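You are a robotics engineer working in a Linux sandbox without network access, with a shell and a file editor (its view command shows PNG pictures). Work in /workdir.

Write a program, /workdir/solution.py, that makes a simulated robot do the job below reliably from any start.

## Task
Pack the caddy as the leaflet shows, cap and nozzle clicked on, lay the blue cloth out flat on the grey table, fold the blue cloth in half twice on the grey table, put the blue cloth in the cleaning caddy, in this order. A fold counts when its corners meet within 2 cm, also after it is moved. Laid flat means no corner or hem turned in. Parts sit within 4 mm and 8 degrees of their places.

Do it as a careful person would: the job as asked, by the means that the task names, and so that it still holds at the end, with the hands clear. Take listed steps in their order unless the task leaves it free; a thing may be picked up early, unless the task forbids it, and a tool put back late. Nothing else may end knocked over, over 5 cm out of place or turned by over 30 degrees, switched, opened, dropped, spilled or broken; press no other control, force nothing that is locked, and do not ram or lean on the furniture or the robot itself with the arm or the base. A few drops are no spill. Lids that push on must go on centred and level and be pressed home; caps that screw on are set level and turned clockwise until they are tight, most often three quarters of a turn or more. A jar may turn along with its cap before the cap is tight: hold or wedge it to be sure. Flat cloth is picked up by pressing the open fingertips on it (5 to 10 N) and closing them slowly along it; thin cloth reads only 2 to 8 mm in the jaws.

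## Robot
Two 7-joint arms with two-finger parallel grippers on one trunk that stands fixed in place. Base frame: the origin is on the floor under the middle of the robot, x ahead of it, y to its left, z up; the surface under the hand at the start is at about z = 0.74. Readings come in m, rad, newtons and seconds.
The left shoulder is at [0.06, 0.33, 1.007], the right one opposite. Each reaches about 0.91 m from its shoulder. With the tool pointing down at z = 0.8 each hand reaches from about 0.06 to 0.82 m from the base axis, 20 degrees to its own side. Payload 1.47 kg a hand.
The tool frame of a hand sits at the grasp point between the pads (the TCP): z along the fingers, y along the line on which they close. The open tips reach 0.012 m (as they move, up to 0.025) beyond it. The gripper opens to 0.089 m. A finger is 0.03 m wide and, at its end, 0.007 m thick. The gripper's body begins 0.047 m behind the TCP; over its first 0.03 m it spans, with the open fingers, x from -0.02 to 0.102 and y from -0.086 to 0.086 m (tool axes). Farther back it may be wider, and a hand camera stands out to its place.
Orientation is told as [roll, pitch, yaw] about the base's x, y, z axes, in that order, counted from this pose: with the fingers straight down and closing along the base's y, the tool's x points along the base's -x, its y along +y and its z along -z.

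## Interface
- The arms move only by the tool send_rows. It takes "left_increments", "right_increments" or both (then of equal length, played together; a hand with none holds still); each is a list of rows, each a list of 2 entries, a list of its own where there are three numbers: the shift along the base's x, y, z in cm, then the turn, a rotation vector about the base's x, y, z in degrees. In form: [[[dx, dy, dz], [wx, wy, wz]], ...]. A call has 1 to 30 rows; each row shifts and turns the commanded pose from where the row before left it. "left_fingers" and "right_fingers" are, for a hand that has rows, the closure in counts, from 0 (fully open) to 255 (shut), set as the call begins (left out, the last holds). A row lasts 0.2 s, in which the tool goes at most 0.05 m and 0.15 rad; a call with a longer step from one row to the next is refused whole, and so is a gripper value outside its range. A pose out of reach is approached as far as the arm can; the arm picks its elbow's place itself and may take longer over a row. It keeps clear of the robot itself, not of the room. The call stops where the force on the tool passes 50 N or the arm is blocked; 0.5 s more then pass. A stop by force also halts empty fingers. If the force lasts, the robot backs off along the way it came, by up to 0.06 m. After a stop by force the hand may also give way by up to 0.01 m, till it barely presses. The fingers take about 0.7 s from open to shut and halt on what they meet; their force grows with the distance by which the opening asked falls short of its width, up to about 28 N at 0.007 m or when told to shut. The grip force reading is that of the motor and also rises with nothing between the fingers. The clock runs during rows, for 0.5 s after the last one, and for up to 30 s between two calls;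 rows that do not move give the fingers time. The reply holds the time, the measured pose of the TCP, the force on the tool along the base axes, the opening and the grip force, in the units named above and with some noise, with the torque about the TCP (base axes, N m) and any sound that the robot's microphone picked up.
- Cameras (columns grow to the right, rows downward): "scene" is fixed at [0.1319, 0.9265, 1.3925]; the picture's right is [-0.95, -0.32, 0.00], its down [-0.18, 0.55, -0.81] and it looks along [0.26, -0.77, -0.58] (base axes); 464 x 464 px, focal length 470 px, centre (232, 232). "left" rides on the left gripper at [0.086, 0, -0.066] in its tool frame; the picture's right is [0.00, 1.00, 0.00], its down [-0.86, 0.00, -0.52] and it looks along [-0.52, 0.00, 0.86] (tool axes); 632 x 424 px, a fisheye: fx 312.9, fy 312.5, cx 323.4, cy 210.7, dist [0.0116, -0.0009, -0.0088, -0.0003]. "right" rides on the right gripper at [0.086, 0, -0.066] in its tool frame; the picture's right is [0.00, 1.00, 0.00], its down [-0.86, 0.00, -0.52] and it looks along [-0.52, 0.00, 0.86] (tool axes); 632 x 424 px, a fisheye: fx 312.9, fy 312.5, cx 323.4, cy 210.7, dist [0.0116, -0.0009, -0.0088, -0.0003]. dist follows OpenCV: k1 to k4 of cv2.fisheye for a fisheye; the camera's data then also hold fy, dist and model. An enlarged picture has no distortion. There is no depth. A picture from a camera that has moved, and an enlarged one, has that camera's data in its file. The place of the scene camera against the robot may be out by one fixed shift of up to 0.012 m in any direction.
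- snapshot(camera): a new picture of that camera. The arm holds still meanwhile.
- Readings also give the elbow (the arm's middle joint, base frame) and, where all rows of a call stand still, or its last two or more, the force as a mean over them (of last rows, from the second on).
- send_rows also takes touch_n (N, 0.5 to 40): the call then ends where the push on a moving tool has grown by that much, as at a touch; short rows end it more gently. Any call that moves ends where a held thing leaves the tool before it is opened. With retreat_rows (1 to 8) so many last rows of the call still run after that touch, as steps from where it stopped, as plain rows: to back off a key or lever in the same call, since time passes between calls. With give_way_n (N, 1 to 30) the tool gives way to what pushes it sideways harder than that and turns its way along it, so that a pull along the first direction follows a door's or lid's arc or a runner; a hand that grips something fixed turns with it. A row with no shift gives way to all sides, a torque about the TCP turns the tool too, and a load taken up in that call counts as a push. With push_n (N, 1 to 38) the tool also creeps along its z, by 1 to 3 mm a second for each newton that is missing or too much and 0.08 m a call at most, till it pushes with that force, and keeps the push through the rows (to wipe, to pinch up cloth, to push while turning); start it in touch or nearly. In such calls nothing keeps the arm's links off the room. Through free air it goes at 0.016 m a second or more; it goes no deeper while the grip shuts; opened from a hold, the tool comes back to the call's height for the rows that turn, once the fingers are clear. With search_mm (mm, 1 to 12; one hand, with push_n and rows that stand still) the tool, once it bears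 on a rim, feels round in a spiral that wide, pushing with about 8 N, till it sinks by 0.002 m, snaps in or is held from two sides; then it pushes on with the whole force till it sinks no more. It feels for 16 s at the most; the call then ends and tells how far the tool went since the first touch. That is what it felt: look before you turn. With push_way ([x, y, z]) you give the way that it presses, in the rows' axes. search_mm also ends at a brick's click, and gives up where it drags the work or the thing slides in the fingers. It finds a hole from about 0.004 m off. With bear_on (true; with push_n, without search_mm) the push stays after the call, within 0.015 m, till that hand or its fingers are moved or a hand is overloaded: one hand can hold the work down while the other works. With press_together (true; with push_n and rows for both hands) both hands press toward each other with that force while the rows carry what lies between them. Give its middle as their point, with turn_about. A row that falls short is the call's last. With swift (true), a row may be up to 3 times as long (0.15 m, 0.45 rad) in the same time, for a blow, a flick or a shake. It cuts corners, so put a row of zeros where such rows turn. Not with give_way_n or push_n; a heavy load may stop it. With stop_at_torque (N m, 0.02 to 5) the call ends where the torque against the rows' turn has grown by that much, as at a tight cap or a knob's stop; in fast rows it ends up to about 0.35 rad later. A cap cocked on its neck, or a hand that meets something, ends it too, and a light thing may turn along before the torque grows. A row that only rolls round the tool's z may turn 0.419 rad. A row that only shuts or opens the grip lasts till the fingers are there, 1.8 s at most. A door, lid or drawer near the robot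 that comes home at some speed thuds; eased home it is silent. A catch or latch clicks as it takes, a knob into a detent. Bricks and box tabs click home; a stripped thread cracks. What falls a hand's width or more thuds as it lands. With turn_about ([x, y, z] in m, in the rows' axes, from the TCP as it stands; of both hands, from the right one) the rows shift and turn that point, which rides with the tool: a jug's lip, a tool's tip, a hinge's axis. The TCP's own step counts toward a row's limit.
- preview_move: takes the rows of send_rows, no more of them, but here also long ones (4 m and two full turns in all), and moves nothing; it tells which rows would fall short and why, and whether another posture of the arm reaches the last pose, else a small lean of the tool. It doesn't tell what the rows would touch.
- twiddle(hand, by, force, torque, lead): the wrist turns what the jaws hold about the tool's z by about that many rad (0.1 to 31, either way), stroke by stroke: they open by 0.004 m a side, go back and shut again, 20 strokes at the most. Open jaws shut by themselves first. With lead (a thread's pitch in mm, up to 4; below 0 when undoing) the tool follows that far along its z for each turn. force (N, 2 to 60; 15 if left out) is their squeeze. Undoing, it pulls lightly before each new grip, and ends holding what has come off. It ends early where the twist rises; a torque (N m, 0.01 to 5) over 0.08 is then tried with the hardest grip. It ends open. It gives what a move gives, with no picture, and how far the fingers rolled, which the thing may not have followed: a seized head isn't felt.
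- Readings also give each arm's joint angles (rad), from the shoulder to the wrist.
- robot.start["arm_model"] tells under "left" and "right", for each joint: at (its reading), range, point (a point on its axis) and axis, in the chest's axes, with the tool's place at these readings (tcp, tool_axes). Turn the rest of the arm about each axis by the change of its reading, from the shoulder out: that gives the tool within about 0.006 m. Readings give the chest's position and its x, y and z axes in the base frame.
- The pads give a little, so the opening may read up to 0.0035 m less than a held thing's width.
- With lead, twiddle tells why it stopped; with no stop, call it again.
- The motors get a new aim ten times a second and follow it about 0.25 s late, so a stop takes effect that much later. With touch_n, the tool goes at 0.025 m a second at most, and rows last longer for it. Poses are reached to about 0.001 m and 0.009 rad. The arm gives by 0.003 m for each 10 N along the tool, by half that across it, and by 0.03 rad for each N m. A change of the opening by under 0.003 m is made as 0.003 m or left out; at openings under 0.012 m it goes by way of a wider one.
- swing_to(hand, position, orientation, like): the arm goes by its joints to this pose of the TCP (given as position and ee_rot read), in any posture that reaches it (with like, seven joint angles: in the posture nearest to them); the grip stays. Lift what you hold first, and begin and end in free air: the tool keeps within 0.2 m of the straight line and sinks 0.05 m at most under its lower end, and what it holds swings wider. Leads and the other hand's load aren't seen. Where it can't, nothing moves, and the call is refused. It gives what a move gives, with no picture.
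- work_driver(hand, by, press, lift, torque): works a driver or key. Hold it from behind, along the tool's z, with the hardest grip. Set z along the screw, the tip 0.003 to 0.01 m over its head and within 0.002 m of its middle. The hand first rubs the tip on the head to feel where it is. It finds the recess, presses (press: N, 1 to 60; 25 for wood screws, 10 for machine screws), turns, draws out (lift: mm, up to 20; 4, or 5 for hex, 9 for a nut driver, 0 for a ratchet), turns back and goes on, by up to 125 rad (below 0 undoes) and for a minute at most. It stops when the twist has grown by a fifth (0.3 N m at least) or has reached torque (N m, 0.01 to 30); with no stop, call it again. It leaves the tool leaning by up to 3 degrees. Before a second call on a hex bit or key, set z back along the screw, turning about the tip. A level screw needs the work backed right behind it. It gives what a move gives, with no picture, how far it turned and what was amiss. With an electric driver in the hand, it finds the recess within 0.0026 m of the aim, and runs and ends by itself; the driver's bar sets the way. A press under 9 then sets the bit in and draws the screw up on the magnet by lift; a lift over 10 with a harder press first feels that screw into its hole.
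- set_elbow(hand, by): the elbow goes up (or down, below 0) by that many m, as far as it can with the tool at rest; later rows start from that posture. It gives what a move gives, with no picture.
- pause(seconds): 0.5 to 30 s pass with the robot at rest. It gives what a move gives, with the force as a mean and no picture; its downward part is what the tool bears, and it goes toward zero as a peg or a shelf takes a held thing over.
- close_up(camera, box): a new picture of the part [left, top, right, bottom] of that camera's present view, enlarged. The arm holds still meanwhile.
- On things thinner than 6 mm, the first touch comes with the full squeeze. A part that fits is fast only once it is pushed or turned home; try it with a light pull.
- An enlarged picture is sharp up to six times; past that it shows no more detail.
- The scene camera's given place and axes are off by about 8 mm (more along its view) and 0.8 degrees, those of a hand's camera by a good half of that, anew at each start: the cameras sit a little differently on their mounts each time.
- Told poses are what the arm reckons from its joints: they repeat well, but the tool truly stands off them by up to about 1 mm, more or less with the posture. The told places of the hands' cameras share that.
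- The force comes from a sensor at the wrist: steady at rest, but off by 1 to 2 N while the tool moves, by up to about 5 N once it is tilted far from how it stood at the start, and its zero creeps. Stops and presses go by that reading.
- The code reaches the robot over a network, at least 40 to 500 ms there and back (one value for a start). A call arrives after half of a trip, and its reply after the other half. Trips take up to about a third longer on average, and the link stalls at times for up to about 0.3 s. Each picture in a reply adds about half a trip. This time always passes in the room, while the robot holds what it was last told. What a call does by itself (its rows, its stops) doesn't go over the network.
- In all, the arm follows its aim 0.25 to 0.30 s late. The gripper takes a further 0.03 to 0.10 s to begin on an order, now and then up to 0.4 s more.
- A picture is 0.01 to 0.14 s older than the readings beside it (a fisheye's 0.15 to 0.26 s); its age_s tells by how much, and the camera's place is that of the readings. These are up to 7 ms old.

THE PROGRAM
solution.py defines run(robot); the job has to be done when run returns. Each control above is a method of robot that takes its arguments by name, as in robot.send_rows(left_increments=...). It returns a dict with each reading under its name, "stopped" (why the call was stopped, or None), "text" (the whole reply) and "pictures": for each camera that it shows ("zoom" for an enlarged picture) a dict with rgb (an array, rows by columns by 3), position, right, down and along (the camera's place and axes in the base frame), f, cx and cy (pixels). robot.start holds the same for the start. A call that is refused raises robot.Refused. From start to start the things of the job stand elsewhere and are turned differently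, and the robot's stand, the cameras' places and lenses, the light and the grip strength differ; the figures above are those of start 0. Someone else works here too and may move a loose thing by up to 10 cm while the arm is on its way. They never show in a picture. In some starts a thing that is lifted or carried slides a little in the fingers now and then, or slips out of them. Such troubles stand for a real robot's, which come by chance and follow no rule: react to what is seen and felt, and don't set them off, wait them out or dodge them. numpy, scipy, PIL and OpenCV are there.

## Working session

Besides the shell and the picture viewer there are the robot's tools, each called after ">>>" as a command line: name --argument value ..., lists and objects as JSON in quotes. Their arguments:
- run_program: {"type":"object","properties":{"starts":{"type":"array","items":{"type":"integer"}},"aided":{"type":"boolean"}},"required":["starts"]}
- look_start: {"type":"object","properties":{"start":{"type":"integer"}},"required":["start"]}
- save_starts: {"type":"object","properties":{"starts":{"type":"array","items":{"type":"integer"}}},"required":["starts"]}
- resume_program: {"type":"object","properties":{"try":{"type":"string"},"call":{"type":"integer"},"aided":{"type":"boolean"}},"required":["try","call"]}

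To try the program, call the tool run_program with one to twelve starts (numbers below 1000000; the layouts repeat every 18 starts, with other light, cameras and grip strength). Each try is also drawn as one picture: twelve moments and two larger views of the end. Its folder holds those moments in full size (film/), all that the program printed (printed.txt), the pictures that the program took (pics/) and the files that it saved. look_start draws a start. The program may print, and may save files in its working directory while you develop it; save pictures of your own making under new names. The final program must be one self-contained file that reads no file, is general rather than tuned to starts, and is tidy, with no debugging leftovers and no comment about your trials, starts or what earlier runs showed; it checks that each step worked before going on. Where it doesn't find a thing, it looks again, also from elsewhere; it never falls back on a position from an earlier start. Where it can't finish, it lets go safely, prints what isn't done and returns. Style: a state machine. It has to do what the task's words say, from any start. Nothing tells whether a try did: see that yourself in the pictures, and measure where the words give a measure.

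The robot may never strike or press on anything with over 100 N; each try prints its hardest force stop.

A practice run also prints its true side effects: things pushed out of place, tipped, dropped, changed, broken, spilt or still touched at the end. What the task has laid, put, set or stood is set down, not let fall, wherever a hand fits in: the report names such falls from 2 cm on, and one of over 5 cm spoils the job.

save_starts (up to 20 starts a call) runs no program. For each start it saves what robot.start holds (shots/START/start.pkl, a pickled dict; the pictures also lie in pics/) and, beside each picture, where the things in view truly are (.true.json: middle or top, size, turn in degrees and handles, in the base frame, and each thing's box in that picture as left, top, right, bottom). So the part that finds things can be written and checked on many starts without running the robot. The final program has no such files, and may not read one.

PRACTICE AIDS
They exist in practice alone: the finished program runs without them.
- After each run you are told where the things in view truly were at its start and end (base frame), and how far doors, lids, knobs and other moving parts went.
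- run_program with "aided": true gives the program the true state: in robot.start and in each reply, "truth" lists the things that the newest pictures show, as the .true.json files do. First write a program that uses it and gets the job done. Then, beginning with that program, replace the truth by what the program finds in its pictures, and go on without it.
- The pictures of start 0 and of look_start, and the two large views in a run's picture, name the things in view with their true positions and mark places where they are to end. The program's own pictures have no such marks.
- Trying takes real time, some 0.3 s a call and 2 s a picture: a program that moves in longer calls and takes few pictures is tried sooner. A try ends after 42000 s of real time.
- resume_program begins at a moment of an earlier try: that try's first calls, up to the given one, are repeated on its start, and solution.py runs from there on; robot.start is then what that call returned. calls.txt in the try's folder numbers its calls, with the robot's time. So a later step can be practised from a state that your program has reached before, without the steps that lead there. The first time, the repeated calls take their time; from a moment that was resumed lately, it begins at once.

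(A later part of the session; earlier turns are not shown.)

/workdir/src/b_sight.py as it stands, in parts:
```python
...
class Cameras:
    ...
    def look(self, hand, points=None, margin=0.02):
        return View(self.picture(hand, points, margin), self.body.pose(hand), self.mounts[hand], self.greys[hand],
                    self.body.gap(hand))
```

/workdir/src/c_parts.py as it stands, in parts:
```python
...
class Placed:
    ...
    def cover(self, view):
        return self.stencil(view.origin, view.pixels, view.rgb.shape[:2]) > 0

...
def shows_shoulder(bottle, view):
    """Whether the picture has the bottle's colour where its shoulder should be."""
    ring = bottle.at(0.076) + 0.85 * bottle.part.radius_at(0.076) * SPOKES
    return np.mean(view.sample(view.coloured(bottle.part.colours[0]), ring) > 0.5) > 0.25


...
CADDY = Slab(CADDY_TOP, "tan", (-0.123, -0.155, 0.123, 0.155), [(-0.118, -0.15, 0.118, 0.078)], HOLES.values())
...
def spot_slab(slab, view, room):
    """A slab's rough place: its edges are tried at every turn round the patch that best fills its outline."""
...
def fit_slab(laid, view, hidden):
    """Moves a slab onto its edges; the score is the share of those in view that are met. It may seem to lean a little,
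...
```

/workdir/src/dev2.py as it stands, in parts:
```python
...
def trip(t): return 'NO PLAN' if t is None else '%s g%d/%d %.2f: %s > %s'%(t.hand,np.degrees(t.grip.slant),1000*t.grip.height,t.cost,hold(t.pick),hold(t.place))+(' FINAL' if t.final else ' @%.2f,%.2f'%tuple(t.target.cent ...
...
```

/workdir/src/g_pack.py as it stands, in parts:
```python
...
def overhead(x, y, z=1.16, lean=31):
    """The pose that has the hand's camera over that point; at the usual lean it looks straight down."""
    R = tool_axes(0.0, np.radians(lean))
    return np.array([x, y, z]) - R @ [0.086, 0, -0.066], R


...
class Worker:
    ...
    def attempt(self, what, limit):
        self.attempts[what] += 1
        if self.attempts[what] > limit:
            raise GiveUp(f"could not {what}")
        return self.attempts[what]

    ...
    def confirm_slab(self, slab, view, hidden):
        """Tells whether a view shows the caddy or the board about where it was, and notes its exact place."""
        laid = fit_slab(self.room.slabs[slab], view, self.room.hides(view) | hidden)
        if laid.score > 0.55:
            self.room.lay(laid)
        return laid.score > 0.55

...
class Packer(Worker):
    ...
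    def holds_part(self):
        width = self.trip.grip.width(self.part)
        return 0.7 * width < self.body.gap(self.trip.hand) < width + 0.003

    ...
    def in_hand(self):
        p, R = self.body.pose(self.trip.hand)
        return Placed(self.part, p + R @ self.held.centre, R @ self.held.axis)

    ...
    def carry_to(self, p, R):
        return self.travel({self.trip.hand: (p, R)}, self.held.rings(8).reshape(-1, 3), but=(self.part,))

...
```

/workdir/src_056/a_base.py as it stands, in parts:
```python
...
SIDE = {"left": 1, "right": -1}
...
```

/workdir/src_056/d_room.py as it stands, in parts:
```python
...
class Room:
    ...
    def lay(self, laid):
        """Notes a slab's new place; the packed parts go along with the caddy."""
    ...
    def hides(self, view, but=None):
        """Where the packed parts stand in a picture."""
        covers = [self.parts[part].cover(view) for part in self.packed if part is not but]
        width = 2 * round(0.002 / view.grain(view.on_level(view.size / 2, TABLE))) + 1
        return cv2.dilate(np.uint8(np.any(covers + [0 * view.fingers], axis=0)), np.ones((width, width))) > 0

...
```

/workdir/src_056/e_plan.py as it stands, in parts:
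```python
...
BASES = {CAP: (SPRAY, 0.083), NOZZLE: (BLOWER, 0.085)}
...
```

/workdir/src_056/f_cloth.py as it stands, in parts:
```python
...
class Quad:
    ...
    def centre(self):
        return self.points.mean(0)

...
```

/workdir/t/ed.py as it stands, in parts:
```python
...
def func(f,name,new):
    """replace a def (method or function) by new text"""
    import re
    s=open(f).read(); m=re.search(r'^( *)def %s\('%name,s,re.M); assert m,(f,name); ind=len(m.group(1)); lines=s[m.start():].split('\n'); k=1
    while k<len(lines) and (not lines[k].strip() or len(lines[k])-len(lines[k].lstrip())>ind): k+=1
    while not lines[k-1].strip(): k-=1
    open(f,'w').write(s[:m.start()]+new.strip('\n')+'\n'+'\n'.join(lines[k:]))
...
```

View /workdir/v/a.png

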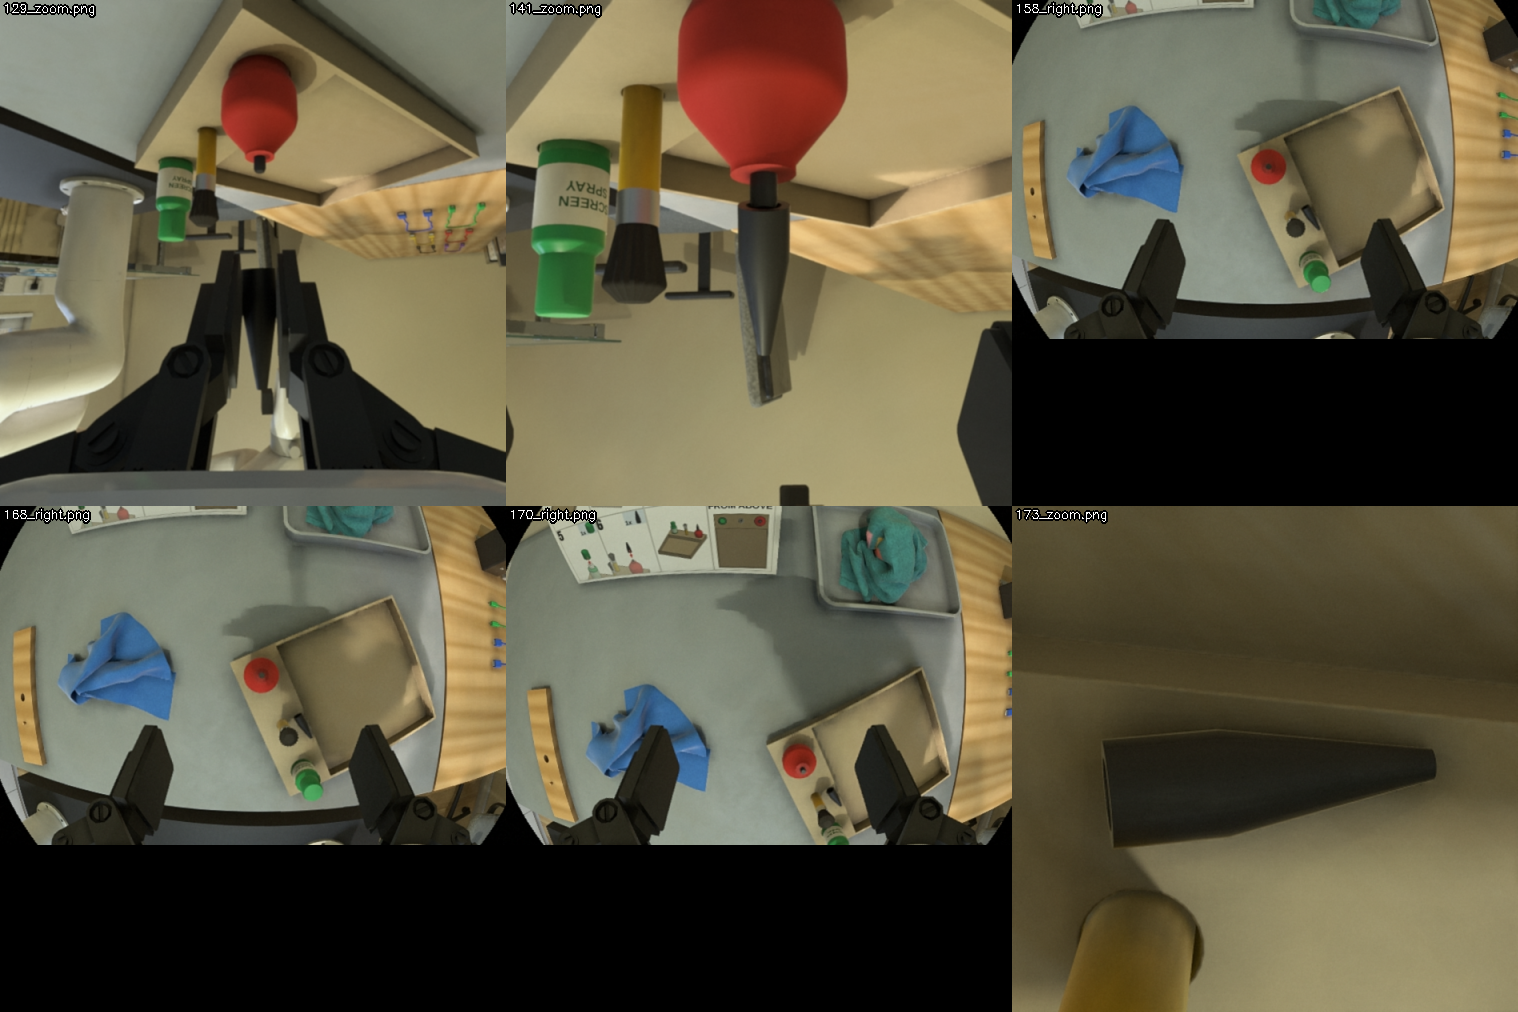

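```bash
cd /workdir && cat > t/e59.py <<'EOF'
exec(open('/workdir/t/ed.py').read())
func(G,'see_slab','''
    def see_slab(self, slab, view, hidden=False):
        """Finds the caddy or the board anew in a wide view; what is packed in the caddy moves with it."""
        rough = spot_slab(slab, view, self.room)
        laid = fit_slab(rough, view, self.room.hides(view) | hidden)
        if rough.score > 0.45 and laid.score > 0.55:
            self.room.lay(laid)
        return rough.score > 0.45 and laid.score > 0.55
''')
func(G,'find_seat','''
    def find_seat(self):
        """Looks for the caddy from high up, past the held part; a bottle that has left it no longer counts as packed."""
        hand, tries = self.trip.hand, self.attempt(f"see where the {self.part.name} goes", 6)
        x, y = self.room.slabs[CADDY].centre[:2] + [-0.09, 0.07 * SIDE[hand] * (1 - tries % 2)]
        self.carry_to(*overhead(x, y, 1.2))
        view = self.cameras.look(hand)
        base, hidden = BASES[self.part][0] if self.part in BASES else None, self.in_hand().cover(view)
        found = self.see_slab(CADDY, view, hidden) or self.confirm_slab(CADDY, view, hidden)
        if found and base and not shows_shoulder(self.room.parts[base], view):
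            self.room.packed.discard(base)
        return self.replan_carry if self.holds_part() else self.part_dropped
''')
EOF
python3 t/e59.py; sed -n 1,260p src/h_fold.py
```

```text
# ---------------------------------------------------------------- folding the cloth

STEPS = ("pack the caddy", "lay the cloth out flat", "fold the cloth once", "fold the cloth twice",
         "put the cloth in the caddy")


class Folder(Packer):
    """The states that lay the cloth flat, fold it twice and put it in the caddy."""

    def __init__(self, robot):
        super().__init__(robot)
        self.hem = self.quad = self.flap = self.open_side = self.overhanging = None
        self.pinches, self.lower_corners, self.misleading = {}, {}, []
        self.cloth_centre, self.skew, self.steps_done = np.array([0.44, 0.0, TABLE]), 0.0, 0

    def after_packing(self):
        self.steps_done = 1
        if self.room.cloth.any():
            self.cloth_centre = GRID[self.room.cloth].mean(0)
        return self.find_corners

    def go(self, routes, step=Body.STEP, gap=None, **options):
        gaps = None if gap is None else dict.fromkeys(routes, gap)
        return self.body.follow(self.body.through(routes, step), gaps, **options)

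    def shift(self, hands, shifts, step=Body.STEP, gap=None, **options):
        """Moves the hands through places that are given from where each of them is."""
        routes = {hand: [(self.body.at(hand) + shift, None) for shift in shifts] for hand in hands}
        return self.go(routes, step, gap, **options)

    def holds_cloth(self, hands):
        return all(0.0008 < self.body.gap(hand) < 0.016 for hand in hands)

    def planner(self):
        return ClothPlanner(self.body, self.room)

    def outline(self, hand, point, radius):
        return Outline(self.cameras.look(hand, point + radius * SPOKES, 0.0))

    def note_cloth(self, outline):
        """Takes the cloth's place from an outline, and tells whether that is where it was expected."""
        before = self.cloth_centre
        if outline.area > 0.005:
            self.cloth_centre = at_height(outline.points.mean(0), TABLE)
            self.room.cloth = paint(np.zeros(GRID.shape[:2], np.float32), outline.points, 1) > 0
        return outline.area > 0.005 and np.linalg.norm(self.cloth_centre - before) < 0.06

    def look_at_folded(self, radius):
        """The cloth's four sides as seen from straight above; the other hand meanwhile looks where the caddy is."""
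        for _ in range(3):
            x, y, _ = self.cloth_centre
            caddy = self.room.slabs[CADDY].centre
            self.travel({"left": overhead(max(x, 0.32), y, 0.99 + radius, 20),
                         "right": overhead(caddy[0], min(caddy[1], y - 0.33))}, gaps=BOTH_OPEN)
            outline = self.outline("left", self.cloth_centre, radius)
            if outline.seen.mean() < 0.9:
                outline = Outline(self.cameras.look("left"))
            if self.note_cloth(outline):
                break
        self.see_slab(CADDY, self.cameras.look("right"))
        return outline.quad

    def hover(self, poses, gap=FULL_GAP):
        """Takes the hands over those poses; if the arms get in each other's way, the farther hand goes first."""
        goals = {hand: (at_height(p, 0.86), R) for hand, (p, R) in poses.items()}
        return (self.travel(goals, gaps=dict.fromkeys(goals, gap))
                or all(self.travel({hand: goals[hand]}) for hand in sorted(goals, key=lambda hand: -goals[hand][0][0])))

    def see_pinch(self, hand, pinch, within):
        return self.outline(hand, pinch.point, within + 0.045).pinch_near(pinch, within)

    def still_there(self, hand, corner):
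        """Whether a close look shows a corner of the folded cloth where it was."""
        points = self.outline(hand, corner.point, 0.07).points
        return np.linalg.norm(points[(points @ corner.outward).argmax()] - corner.point) < 0.025

    def trust(self, pinch):
        """A place's score, less for each time that a try near it came to nothing."""
        return pinch.score - 0.5 * sum(np.linalg.norm(pinch.point - point) < 0.015 for point in self.misleading)

    def find_corners(self):
        """Looks at the crumpled cloth from both sides, and picks two places on one hem to lift it by."""
        self.attempt("find two corners of the cloth", 12)
        x, y, _ = self.cloth_centre
        x = max(min(x, GRID[self.room.cloth, 0].min(initial=1) + 0.12), 0.34)
        self.room.cloth_top, self.steps_done = TABLE + 0.075, 1
        self.travel({hand: overhead(x, y + 0.15 * side, 1.14, 22) for hand, side in SIDE.items()}, gaps=BOTH_OPEN)
        wide = {hand: self.cameras.look(hand) for hand in HANDS}
        self.see_slab(CADDY, wide["right"])
        self.see_slab(BOARD, wide["left"])
        whole = max((Outline(view) for view in wide.values()), key=lambda outline: outline.area)
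        if not self.note_cloth(whole):
            return self.find_corners if whole.area > 0.005 else self.find_cloth
        planner = self.planner()
        cramped = planner.flat_place(1)[1] < 0.006
        if cramped and BOARD in self.room.slabs and not self.attempts["make room for the cloth"]:
            return self.widen_gap
        outlines = {hand: Outline(self.cameras.look(hand, whole.points[::10], 0.02)) for hand in HANDS}
        return self.choose_hem(planner, outlines)

    def whole_hems(self, outlines):
        """Pairs of corners, with how likely each is the two ends of a hem that runs counter-clockwise (1)
        or clockwise (-1) from the right hand's to the left hand's."""
        outline = outlines["left"]
        for left, right, way in product(*(outlines[hand].corners[:5] for hand in HANDS), (1, -1)):
            start, apart = outline.index_of(right.point), np.linalg.norm(left.point - right.point)
            length = way * (outline.index_of(left.point) - start) % len(outline.points)
            if 250 < length < 400 and 0.15 < apart < CLOTH_SIDE + 0.02 and left.point[1] > right.point[1] - 0.08:
                pinches = {"left": left.pinch(left.edges[int(way < 0)]),
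                           "right": right.pinch(right.edges[int(way > 0)])}
                trusts, straight = [self.trust(pinch) for pinch in pinches.values()], apart > max(0.32, length / 1100)
                wheeled = abs(unit(left.point - right.point)[0])
                merit = (min(trusts) + 0.3 * sum(trusts) + (0.6 - 0.6 * wheeled if straight else -0.3 - 0.6 * (way < 0))
                         - 50 * max(outline.hollow(start, way * length) - 0.012, 0) - 0.02 * max(length - 365, 0))
                yield merit, way, pinches, 0.135

    def part_hems(self, outlines):
        """Corners, each with a place some way along a hem that leads off from it, and how likely that hem is free."""
        for (hand, outline), way in product(outlines.items(), (1, -1)):
            spin = -SIDE[hand] * way
            for corner, length in product(outline.corners[:3], range(150, 300, 10)):
                start = outline.index_of(corner.point)
                held, short = corner.pinch(corner.edges[int(spin > 0)]), outline.hem_at(start + spin * length, spin)
                if short and (held.point - short.point)[1] * SIDE[hand] > -0.05:
                    merit = (self.trust(held) + self.trust(short) + length / 400 + 0.3 - 0.4 * (way < 0)
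                             - 40 * max(outline.hollow(start, spin * length) - 0.005, 0))
                    yield 0.2 * merit, way, {hand: held, other(hand): short}, max(0.0004 * length, 0.08)

    def choose_hem(self, planner, outlines):
        """Takes the likeliest hem that the hands can get at and lift, and finds where it is to be laid;
        the cloth is first drawn clear where the only good ones lie too close to something."""
        places, crowded = {}, None
        hems = sorted([*self.whole_hems(outlines), *self.part_hems(outlines)], key=lambda hem: -hem[0])
        for merit, way, pinches, half in hems[:80]:
            if crowded and merit < 0.9:
                break
            short_hand = next((hand for hand in HANDS if not pinches[hand].at_corner), None)
            if way not in places:
                places[way], _ = planner.flat_place(way)
            self.hem, self.pinches = replace(places[way], half=half, short_hand=short_hand), pinches
            poses, _ = holding_poses(pinches)
            routes = {hand: [pinches[hand].pose()] + route for hand, route in hoisting(poses, self.hem).items()}
            if hands_apart(poses) > 0.025 and planner.ease([routes], 0.04, 0.11)[0] > 0.02:
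                return self.take_hem
            free = {hand: pinch for hand, pinch in pinches.items() if planner.free_run(*pinch.pose(), np.zeros((1, 3)))}
            if len(free) == 1 and merit > 0.33 and not crowded and self.attempts["draw the cloth clear"] < 3:
                crowded = self.hem, free
        if crowded is None:
            return self.find_corners
        self.hem, self.pinches = crowded
        return self.draw_clear

    def draw_clear(self):
        """Presses the fingertips on the place that is free, and draws the cloth towards that hand's side."""
        self.attempt("draw the cloth clear", 3)
        (hand, pinch), = self.pinches.items()
        p, R = pinch.pose(0.02, -0.008)
        towards = unit(SIDE[hand] * self.hem.line + 2 * (self.hem.middle - self.cloth_centre))
        shifts = np.linspace(0, 0.085, 18)[:, None] * towards
        way = shifts[max(self.planner().free_run(p, R, shifts) - 1, 0)]
        if self.hover({hand: (p, R)}, 0.02) and self.see_pinch(hand, pinch, 0.025):
            self.go({hand: [(p + z * UP, R) for z in (0.06, 0.03, 0.008)]}, 0.02)
            self.go({hand: [(p, R)] * 3}, push_n=5)
            self.shift([hand], [way], 0.008, push_n=5)
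            self.shift([hand], [0.02 * UP, 0.08 * UP], 0.02)
            self.cloth_centre = self.cloth_centre + way / 2
        return self.find_corners

    def find_cloth(self):
        x, y = LOOKOUTS[self.attempt("find the cloth", 6) % len(LOOKOUTS)]
        self.note_cloth(Outline(self.look_down_on(x, y)))
        return self.find_corners

    def widen_gap(self):
        """Pushes the end of the board that is in the cloth's way a little aside."""
        self.attempt("make room for the cloth", 1)
        board = self.room.slabs[BOARD]
        side = np.sign(board.own(self.room.slabs[CADDY].centre)[0])
        self.push_board(side, {along: 5 * board.place([0, along, 0])[1] for along in (-0.11, -0.08, 0.08, 0.11)}, 0.06)
        return self.find_corners

    def pinch_hem(self, pinches):
        """Pinches those places after a close look, and tells whether all are then held; if not, none is."""
        todo = {hand: pinch for hand, pinch in pinches.items() if not self.holds_cloth([hand])}
        for gap, outside, within in ((0.04, 0.005, 0.025), (0.05, 0.01, 0.04)):
            if not self.hover({hand: pinch.pose() for hand, pinch in todo.items()}, gap):
                break
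            seen = {hand: self.see_pinch(hand, pinch, within) for hand, pinch in todo.items()}
            if None in seen.values():
                self.misleading += [todo[hand].point for hand in todo if seen[hand] is None]
                break
            poses = {hand: pinch.pose(gap, outside) for hand, pinch in seen.items()}
            self.go({hand: [(p + z * UP, R) for z in (0.06, 0.03, 0.008)] for hand, (p, R) in poses.items()}, 0.02)
            self.go({hand: [pose] * 3 for hand, pose in poses.items()}, push_n=7)
            self.shift(seen, [0.0005 * UP] * 2, gap=0)
            todo = {hand: seen[hand] for hand in seen if not self.holds_cloth([hand])}
            if not todo:
                return True
            self.shift(todo, [0.02 * UP, 0.06 * UP], 0.02)
        self.misleading += [pinch.point for pinch in todo.values()]
        for hand in set(pinches) - set(todo):
            self.body.move(hand, at_height(self.body.at(hand), 0.803), step=0.02)
            self.let_cloth_go([hand], pinches[hand].out)
        return False

    def let_cloth_go(self, hands, out):
        """Opens while moving outward, so that the pinched pleat unrolls."""
        self.shift(hands, [0.05 * out, 0.05 * out + 0.03 * UP], 0.025, 0.05)

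    def take_hem(self):
        poses, first = holding_poses(self.pinches)
        if first is not None:
            if not self.pinch_hem({first: self.pinches[first]}):
                return self.find_corners
            self.shift([first], [poses[first][0] - self.pinches[first].pose()[0]], 0.02)
        return self.hang_cloth if self.pinch_hem(self.pinches) else self.find_corners

    def hang_cloth(self):
        """Lifts the cloth till it hangs free, and stretches the hem between the hands; one that is held short of
        a corner is to be laid that much less to that side."""
        tries = self.attempt("lay the cloth flat", 7)
        self.go(hoisting({hand: self.body.pose(hand) for hand in HANDS}, self.hem))
        self.go(replace(self.hem, half=0.175).routes(LAYING[:1]), touch_n=2)
        self.hem.half = np.linalg.norm(self.body.at("left") - self.body.at("right")) / 2 - 0.002
        aside = SIDE.get(self.hem.short_hand, 0) * (self.hem.half - Hem.half)
        self.hem.middle = self.hem.middle + aside * self.hem.line
        return self.brush_out if tries > 2 and tries % 2 else self.draw_out

    def brush_out(self):
        """Drags the lower hem over the table on its other face, which opens a corner that stays turned under."""
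        self.go(self.hem.routes(BRUSHING[:1] * 4), 0.035)
        self.go(self.hem.routes(BRUSHING[1:] + LAYING[:1] * 4), 0.03)
        return self.draw_out

    def draw_out(self):
        """Draws the hanging cloth out over the table, and lets its hem go."""
        self.go(self.hem.routes(LAYING), 0.035)
        self.let_cloth_go(HANDS, self.hem.out)
        self.cloth_centre, self.misleading = self.hem.middle, []
        return self.check_flat

    def check_flat(self):
        self.quad = self.look_at_folded(0.24)
        if self.quad is None or not self.quad.is_flat(0.009 + 0.0015 * self.attempts["lay the cloth flat"]):
            return self.find_corners
        self.room.cloth_top, self.steps_done = TABLE + 0.03, 2
        return self.first_fold

    def first_fold(self):
        """Lifts the cloth by a hem, and turns it so that the hands can later take an end of the strip side by side."""
        self.attempt("fold the cloth", 5)
        planner = self.planner()
        self.hem = planner.strip_place()
        out = planner.side_to_lift(self.quad, self.hem)
        self.skew = self.quad.skew(out)
        if not self.pinch_hem(self.quad.pinches(out)):
            return self.check_flat
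        self.hem.half = np.linalg.norm(self.body.at("left") - self.body.at("right")) / 2
```

```bash
cd /workdir && sed -n 260,500p src/h_fold.py
```

```text
        self.hem.half = np.linalg.norm(self.body.at("left") - self.body.at("right")) / 2
        self.go(peeling({hand: self.body.pose(hand) for hand in HANDS}, self.quad.centre, self.hem), 0.035)
        return self.lay_half

    def lay_half(self):
        """Drags the lower hem over the table till its corners trail, lays half of the cloth down and looks where they
        lie; it is lifted again if one of them is turned in."""
        hem, tries = self.hem, self.attempt("lay half of the cloth down", 15)
        self.body.still(HANDS, 2)
        self.go(hem.routes(HALVING[1:]), 0.03)
        if not self.holds_cloth(HANDS):
            return self.put_cloth_down
        self.lower_corners, whole = {}, True
        for hand, side in SIDE.items():
            expected = Corner(hem.middle + side * CLOTH_SIDE / 2 * hem.line, np.array([-hem.out, -side * hem.line]))
            outline = self.outline(hand, expected.point, 0.09)
            seen = outline.square_corner(expected, 0.05)
            self.lower_corners[hand] = (seen or expected).point
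            whole &= seen is not None and outline.distance_to(seen.point) < 0.013
        if whole or tries % 3 == 0:
            return self.close_first_fold
        self.go(hem.routes([(-0.1, 0.95), (0.0, 1.1), HALVING[0]]), 0.035)
        return self.lay_half

    def put_cloth_down(self):
        """Lets a cloth that one hand has lost down on the table, to be laid out anew."""
        self.go({hand: [(at_height(self.body.at(hand), 0.815), None)] for hand in HANDS}, 0.03)
        self.let_cloth_go(HANDS, self.hem.out)
        self.cloth_centre = self.hem.middle
        return self.find_corners

    def close_first_fold(self):
        """Brings the held corners down on the lower ones, sharing the cloth's skew out along and across."""
        targets = [self.lower_corners[hand] + self.skew / 2 * (side * self.hem.out + self.hem.line)
                   - side * INSET * self.hem.line for hand, side in SIDE.items()]
        line = unit(at_height(targets[0] - targets[1], 0))
        self.hem = Hem(np.mean(targets, axis=0), line, np.cross(UP, line), self.hem.half)
        self.go(self.hem.routes([(-0.057, 0.825), (-0.045, 0.81)]), 0.02)
        self.let_cloth_go(HANDS, self.hem.out)
        self.cloth_centre, self.open_side = self.hem.middle - CLOTH_SIDE / 4 * self.hem.out, self.hem.out
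        return self.check_first_fold

    def check_first_fold(self):
        self.quad = self.look_at_folded(0.22)
        if self.quad is None or not self.quad.measures(CLOTH_SIDE + 0.004, CLOTH_SIDE / 2, 0.022):
            return self.find_corners
        self.steps_done, self.open_side = 3, self.quad.normal(self.open_side)
        return self.second_fold

    def second_fold(self):
        """Ploughs up both layers at the far end, with the outer fingers on the table."""
        self.attempt("fold the cloth again", 6)
        end, gap = self.quad.normal(np.cross(UP, self.open_side)), 0.048
        corner, across = self.quad.corner(self.open_side + 2 * end), np.cross(end, UP)
        lean = turn(np.radians(4) * np.cross(UP, end))
        tips = {hand: (at_height(place + 0.005 * end, TABLE + 0.0003), lean @ tool_axes(azimuth_of(camera)))
                for hand, (place, camera) in side_by_side(corner.point, end, across).items()}
        poses = {hand: (by_tip(tip, R, gap, end), R) for hand, (tip, R) in tips.items()}
        self.hover({hand: (p + (0.02 if hand == "right" else 0.1) * R[:, 0], R) for hand, (p, R) in poses.items()})
        if not self.still_there("right", corner):
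            return self.check_first_fold
        sinking = {hand: [(p + z * UP, R) for z in (0.07, 0.012, 0.003)] for hand, (p, R) in poses.items()}
        self.go(sinking, 0.025, gap)
        if not all(self.body.is_at(hand, p + 0.003 * UP, R, 0.006) for hand, (p, R) in poses.items()):
            self.shift(HANDS, [0.08 * UP])
            return self.check_first_fold
        self.go({hand: [(p - 0.001 * UP, R)] * 3 for hand, (p, R) in poses.items()}, push_n=5)
        for share in (2 / 3, 1 / 3):
            self.shift(HANDS, [-gap / 6 * end], gap=share * gap, push_n=5)
        self.shift(HANDS, [-0.005 * end + 0.001 * UP] * 2, gap=0)
        if not self.holds_cloth(HANDS):
            self.shift(HANDS, [np.zeros(3), 0.02 * end + 0.01 * UP, 0.02 * end + 0.06 * UP], 0.02, 0.03)
            return self.check_first_fold
        self.flap = (corner, end)
        return self.close_second_fold

    def close_second_fold(self):
        """Turns the end over, looks whether the strip has slid meanwhile, and wipes the held hems on to the near ones.
        The flap draws in sideways as it unrolls, so it is carried a little towards the open side."""
        corner, end = self.flap
        across, target = np.cross(end, UP), self.quad.corner(self.open_side - 2 * end)
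        goal = target.point + 0.045 * end + ((self.body.at("right") - corner.point) @ across + 0.004) * across
        way = at_height(goal - self.body.at("right"), 0)
        arc = ((0.02, 0.02), (0.2, 0.09), (0.5, 0.12), (0.8, 0.075))
        self.shift(HANDS, [share * way + z * UP for share, z in arc], 0.025)
        seen = self.outline("right", target.point, 0.08).square_corner(target, 0.03) or target
        way = at_height(goal + (seen.point - target.point) @ end * end, 0.781) - self.body.at("right")
        self.shift(HANDS, [way + 0.012 * end + 0.015 * UP, way], 0.02)
        self.shift(HANDS, [-0.065 * end, -0.07 * end + 0.03 * UP], 0.02, 0.03)
        poses = {hand: self.body.pose(hand) for hand in HANDS}
        self.go({hand: [(p + 0.06 * R[:, 0] + 0.07 * UP, R)] for hand, (p, R) in poses.items()})
        self.cloth_centre = target.point + CLOTH_SIDE / 4 * (end - across)
        return self.check_second_fold

    def check_second_fold(self):
        self.quad = self.look_at_folded(0.15)
        if self.quad is None or not self.quad.measures(CLOTH_SIDE / 2 + 0.003, CLOTH_SIDE / 2 + 0.003, 0.025):
            return self.find_corners
        self.steps_done, self.open_side = 4, self.quad.normal(self.open_side)
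        return self.push_to_edge

    def open_corner(self):
        """The corner of the twice folded cloth at which its own four corners lie."""
        return self.quad.corner(self.open_side + np.cross(self.open_side, UP))

    def push_to_edge(self):
        """The right hand's lower pad waits below the table's edge, and the left hand's open fingers push the folded
        cloth by its far side till its open corner stands out over that pad."""
        self.attempt("bring the cloth to the table's edge", 6)
        corner, forward = self.open_corner().point, self.quad.normal(np.cross(self.open_side, UP))
        back = np.mean([self.quad.corner(side * self.open_side - forward).point for side in (1, -1)], axis=0)
        touch = at_height(back - 0.011 * forward, TABLE + tip_length(FULL_GAP) + 0.0015)
        R = tool_axes(azimuth_of(-forward))

        def short_of_edge(point, x=NEAR_EDGE - OVERHANG):
            return max((x - point[0]) / forward[0], 0) * forward

        def waiting(y, z=TABLE - 0.0195):
            return under_edge(NEAR_EDGE - 0.006, y + 0.011, z)

        beside = (corner + short_of_edge(corner))[1] - 0.04
        if not self.travel({"left": (at_height(touch - 0.016 * forward, 0.86), R), "right": waiting(beside, 0.82)},
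                           gaps={"left": FULL_GAP, "right": 0.08}):
            return self.check_second_fold
        if not self.still_there("left", self.quad.corner(self.open_side - forward)):
            return self.check_second_fold
        sinking = [under_edge(NEAR_EDGE - 0.009, beside, TABLE + z) for z in (0.015, -0.005)] + [waiting(beside)] * 2
        self.go({"left": [(touch - 0.016 * forward + z * UP, R) for z in (0.02, 0.002, 0, 0)], "right": sinking}, 0.02)
        push = short_of_edge(corner, NEAR_EDGE + 0.005)
        for _ in range(4):
            touch, corner = touch + push, corner + push
            step = 0.012 if push[0] < -0.03 else 0.005
            self.go({"right": [waiting((corner + short_of_edge(corner))[1])], "left": [(touch, R)]}, step)
            self.cloth_centre = corner + CLOTH_SIDE / 4 * (-forward - self.open_side)
            corner = self.see_overhang(corner)
            if corner is None:
                break
            push = short_of_edge(corner)
            if push[0] > -0.002:
                self.overhanging = corner
                return self.take_folded
        return self.leave_edge

    def see_overhang(self, expected):
        """The open corner as the right hand sees it from the side: how near the layers reach, and how far to the right.
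        Only what is close to the cloth's bulk counts, since the table's narrow rim may look blue too."""
        view = self.cameras.look("right", expected, 0.05)
        blue = np.uint8(view.coloured("blue"))
        blue, bulk = (cv2.morphologyEx(blue, cv2.MORPH_OPEN, np.ones((width, width))) for width in (3, 13))
        points = view.on_level(np.argwhere(blue & cv2.dilate(bulk, np.ones((41, 41))))[:, ::-1], CLOTH_LEVEL)
        points = points[np.linalg.norm(points - expected, axis=1) < 0.05]
        if len(points) < 100:
            return None
        x = points[:, 0].min()
        return np.array([x, points[points[:, 0] < x + 0.02, 1].min(), CLOTH_LEVEL])

    def leave_edge(self):
        """Takes the hands up from the table's edge and apart, to look at the folded cloth anew."""
        left, right = (self.body.at(hand) for hand in HANDS)
        self.go({"left": [(left + [0.004, 0, 0.004], None), (at_height(left, 0.87), None),
                          (at_height(left + [0, 0.1, 0], 0.95), None)],
                 "right": [(right + [-0.004, 0, 0.004], None), (at_height(right - [0.004, 0, 0], 0.87), None),
                           (at_height(right + [0.1, -0.08, 0], 0.95), tool_axes(-np.pi / 2))]}, 0.025)
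        return self.check_second_fold

    def take_folded(self):
        """Raises the pad under the open corner, slides it in while the left hand holds against, and takes the four
        layers by their faces; then lifts a little and looks whether one of them has stayed behind."""
        tries, corner = self.attempt("pick up the folded cloth", 4), self.overhanging
        y, inside = corner[1] + 0.011, (NEAR_EDGE + 0.007, corner[1] + 0.011, TABLE + 0.005, 38)
        rising = [(NEAR_EDGE - 0.006, y, TABLE + z, lean) for z, lean in ((-0.019, 30), (-0.004, 33), (0.004, 38))]
        self.go({"right": [under_edge(*station) for station in rising + [inside]]}, 0.005)
        if not self.body.is_at("right", *under_edge(*inside), 0.004):
            return self.leave_edge
        for gap in (0.055, 0.035, 0.018, 0.0):
            self.go({"right": [under_edge(*inside, max(gap, 0.006))]}, gap=gap)
        self.shift(["left"], [[0.012, 0, 0], [0.012, 0, 0.1]], 0.025)
        p, R = self.body.pose("right")
        self.go({"right": [(p + [0.004, 0, 0.02], R), (p + [0.035, 0.012, 0.07], R)]}, 0.015)
        patch = corner + box_points((0.008, 0.022), (0.006, 0.018), (0, 0), 0.003)
        view = self.cameras.look("right", corner, 0.06)
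        left_behind = tries <= 2 and np.nanmean(view.sample(view.coloured("blue"), patch)) > 0.5
        if self.holds_cloth(["right"]) and not left_behind:
            return self.hoist_folded
        self.go({"right": [(p + [0.012, 0, 0.02], R), (p + [0.008, 0, 0.003], R)]}, 0.015)
        self.shift(["right"], [np.zeros(3), [-0.03, 0, 0.012], [-0.04, 0, 0.08]], 0.015, 0.04)
        return self.leave_edge

    def hoist_folded(self):
        """Lifts the cloth till it hangs by that corner."""
        p, R = self.body.pose("right")
        self.travel({"left": overhead(*LOOKOUTS[0])})
        hanging = p + [0.085, 0, 0.23]
        self.go({"right": [(p + [0.035, 0, 0.06], R), (hanging, tool_axes(-np.pi / 2)),
                           (at_height(hanging, STOWING[0][1]), None)]}, 0.03)
        return self.stow_folded

    def stow_folded(self):
        """Carries the cloth to the caddy, looks whether that is still in its place, and draws it into the tray."""
        self.attempt("find the caddy's tray", 6)
        (route, way), before = self.planner().stowing(), self.room.slabs[CADDY].place(CADDY.outline)
        self.body.follow({"right": self.body.rows_along("right", self.body.way_round("right", *route[0]), 0.035)})
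        self.body.still(["right"], 2)
        if not self.holds_cloth(["right"]):
            return self.find_corners
        view = self.cameras.look("right")
        self.confirm_slab(CADDY, view, view.coloured("blue")) or self.see_slab(CADDY, view)
        if np.abs(self.room.slabs[CADDY].place(CADDY.outline) - before).max() > 0.012:
            return self.stow_folded
        self.go({"right": route}, 0.025)
        if not self.body.is_at("right", *route[-1], 0.015):
            raise GiveUp("the hand doesn't get down into the caddy's tray")
        self.shift(["right"], [0.012 * way + 0.004 * UP, 0.03 * way + 0.03 * UP, 0.03 * way + 0.08 * UP], 0.015, 0.035)
        return self.check_stowed

    def check_stowed(self):
        """Looks whether the cloth lies within the tray and still has its folded size."""
        caddy = self.room.slabs[CADDY]
        tray = caddy.place(CADDY.pockets[0].mean(0))
        self.travel({"right": overhead(*tray[:2], 1.1, 20)}, gaps={"right": FULL_GAP})
        outline = Outline(self.cameras.look("right", tray + 0.17 * SPOKES, 0.0), HOLE_FLOOR + 0.008)
        own = caddy.own(outline.points[::10])
        beyond = np.abs(own - CADDY.pockets[0].mean(0)) - np.ptp(CADDY.pockets[0], axis=0) / 2
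        if outline.area < 0.7 * (CLOTH_SIDE / 2) ** 2 or beyond[:, :2].max() > 0.015:
            raise GiveUp("the cloth doesn't lie within the caddy's tray")
        self.steps_done = 5
        return self.finish

    def finish(self):
        for hand in HANDS:
            self.park(hand)

    def let_everything_go(self):
        """Lowers what the hands hold till it rests on something, opens them and takes them clear."""
        for hand in (hand for hand in HANDS if 0.0008 < self.body.gap(hand) < 0.055 and self.body.grips(hand)):
            self.body.move(hand, at_height(self.body.at(hand), LOW), step=0.01, touch_n=3)
            self.let_go(hand, FULL_GAP)
        self.finish()
```

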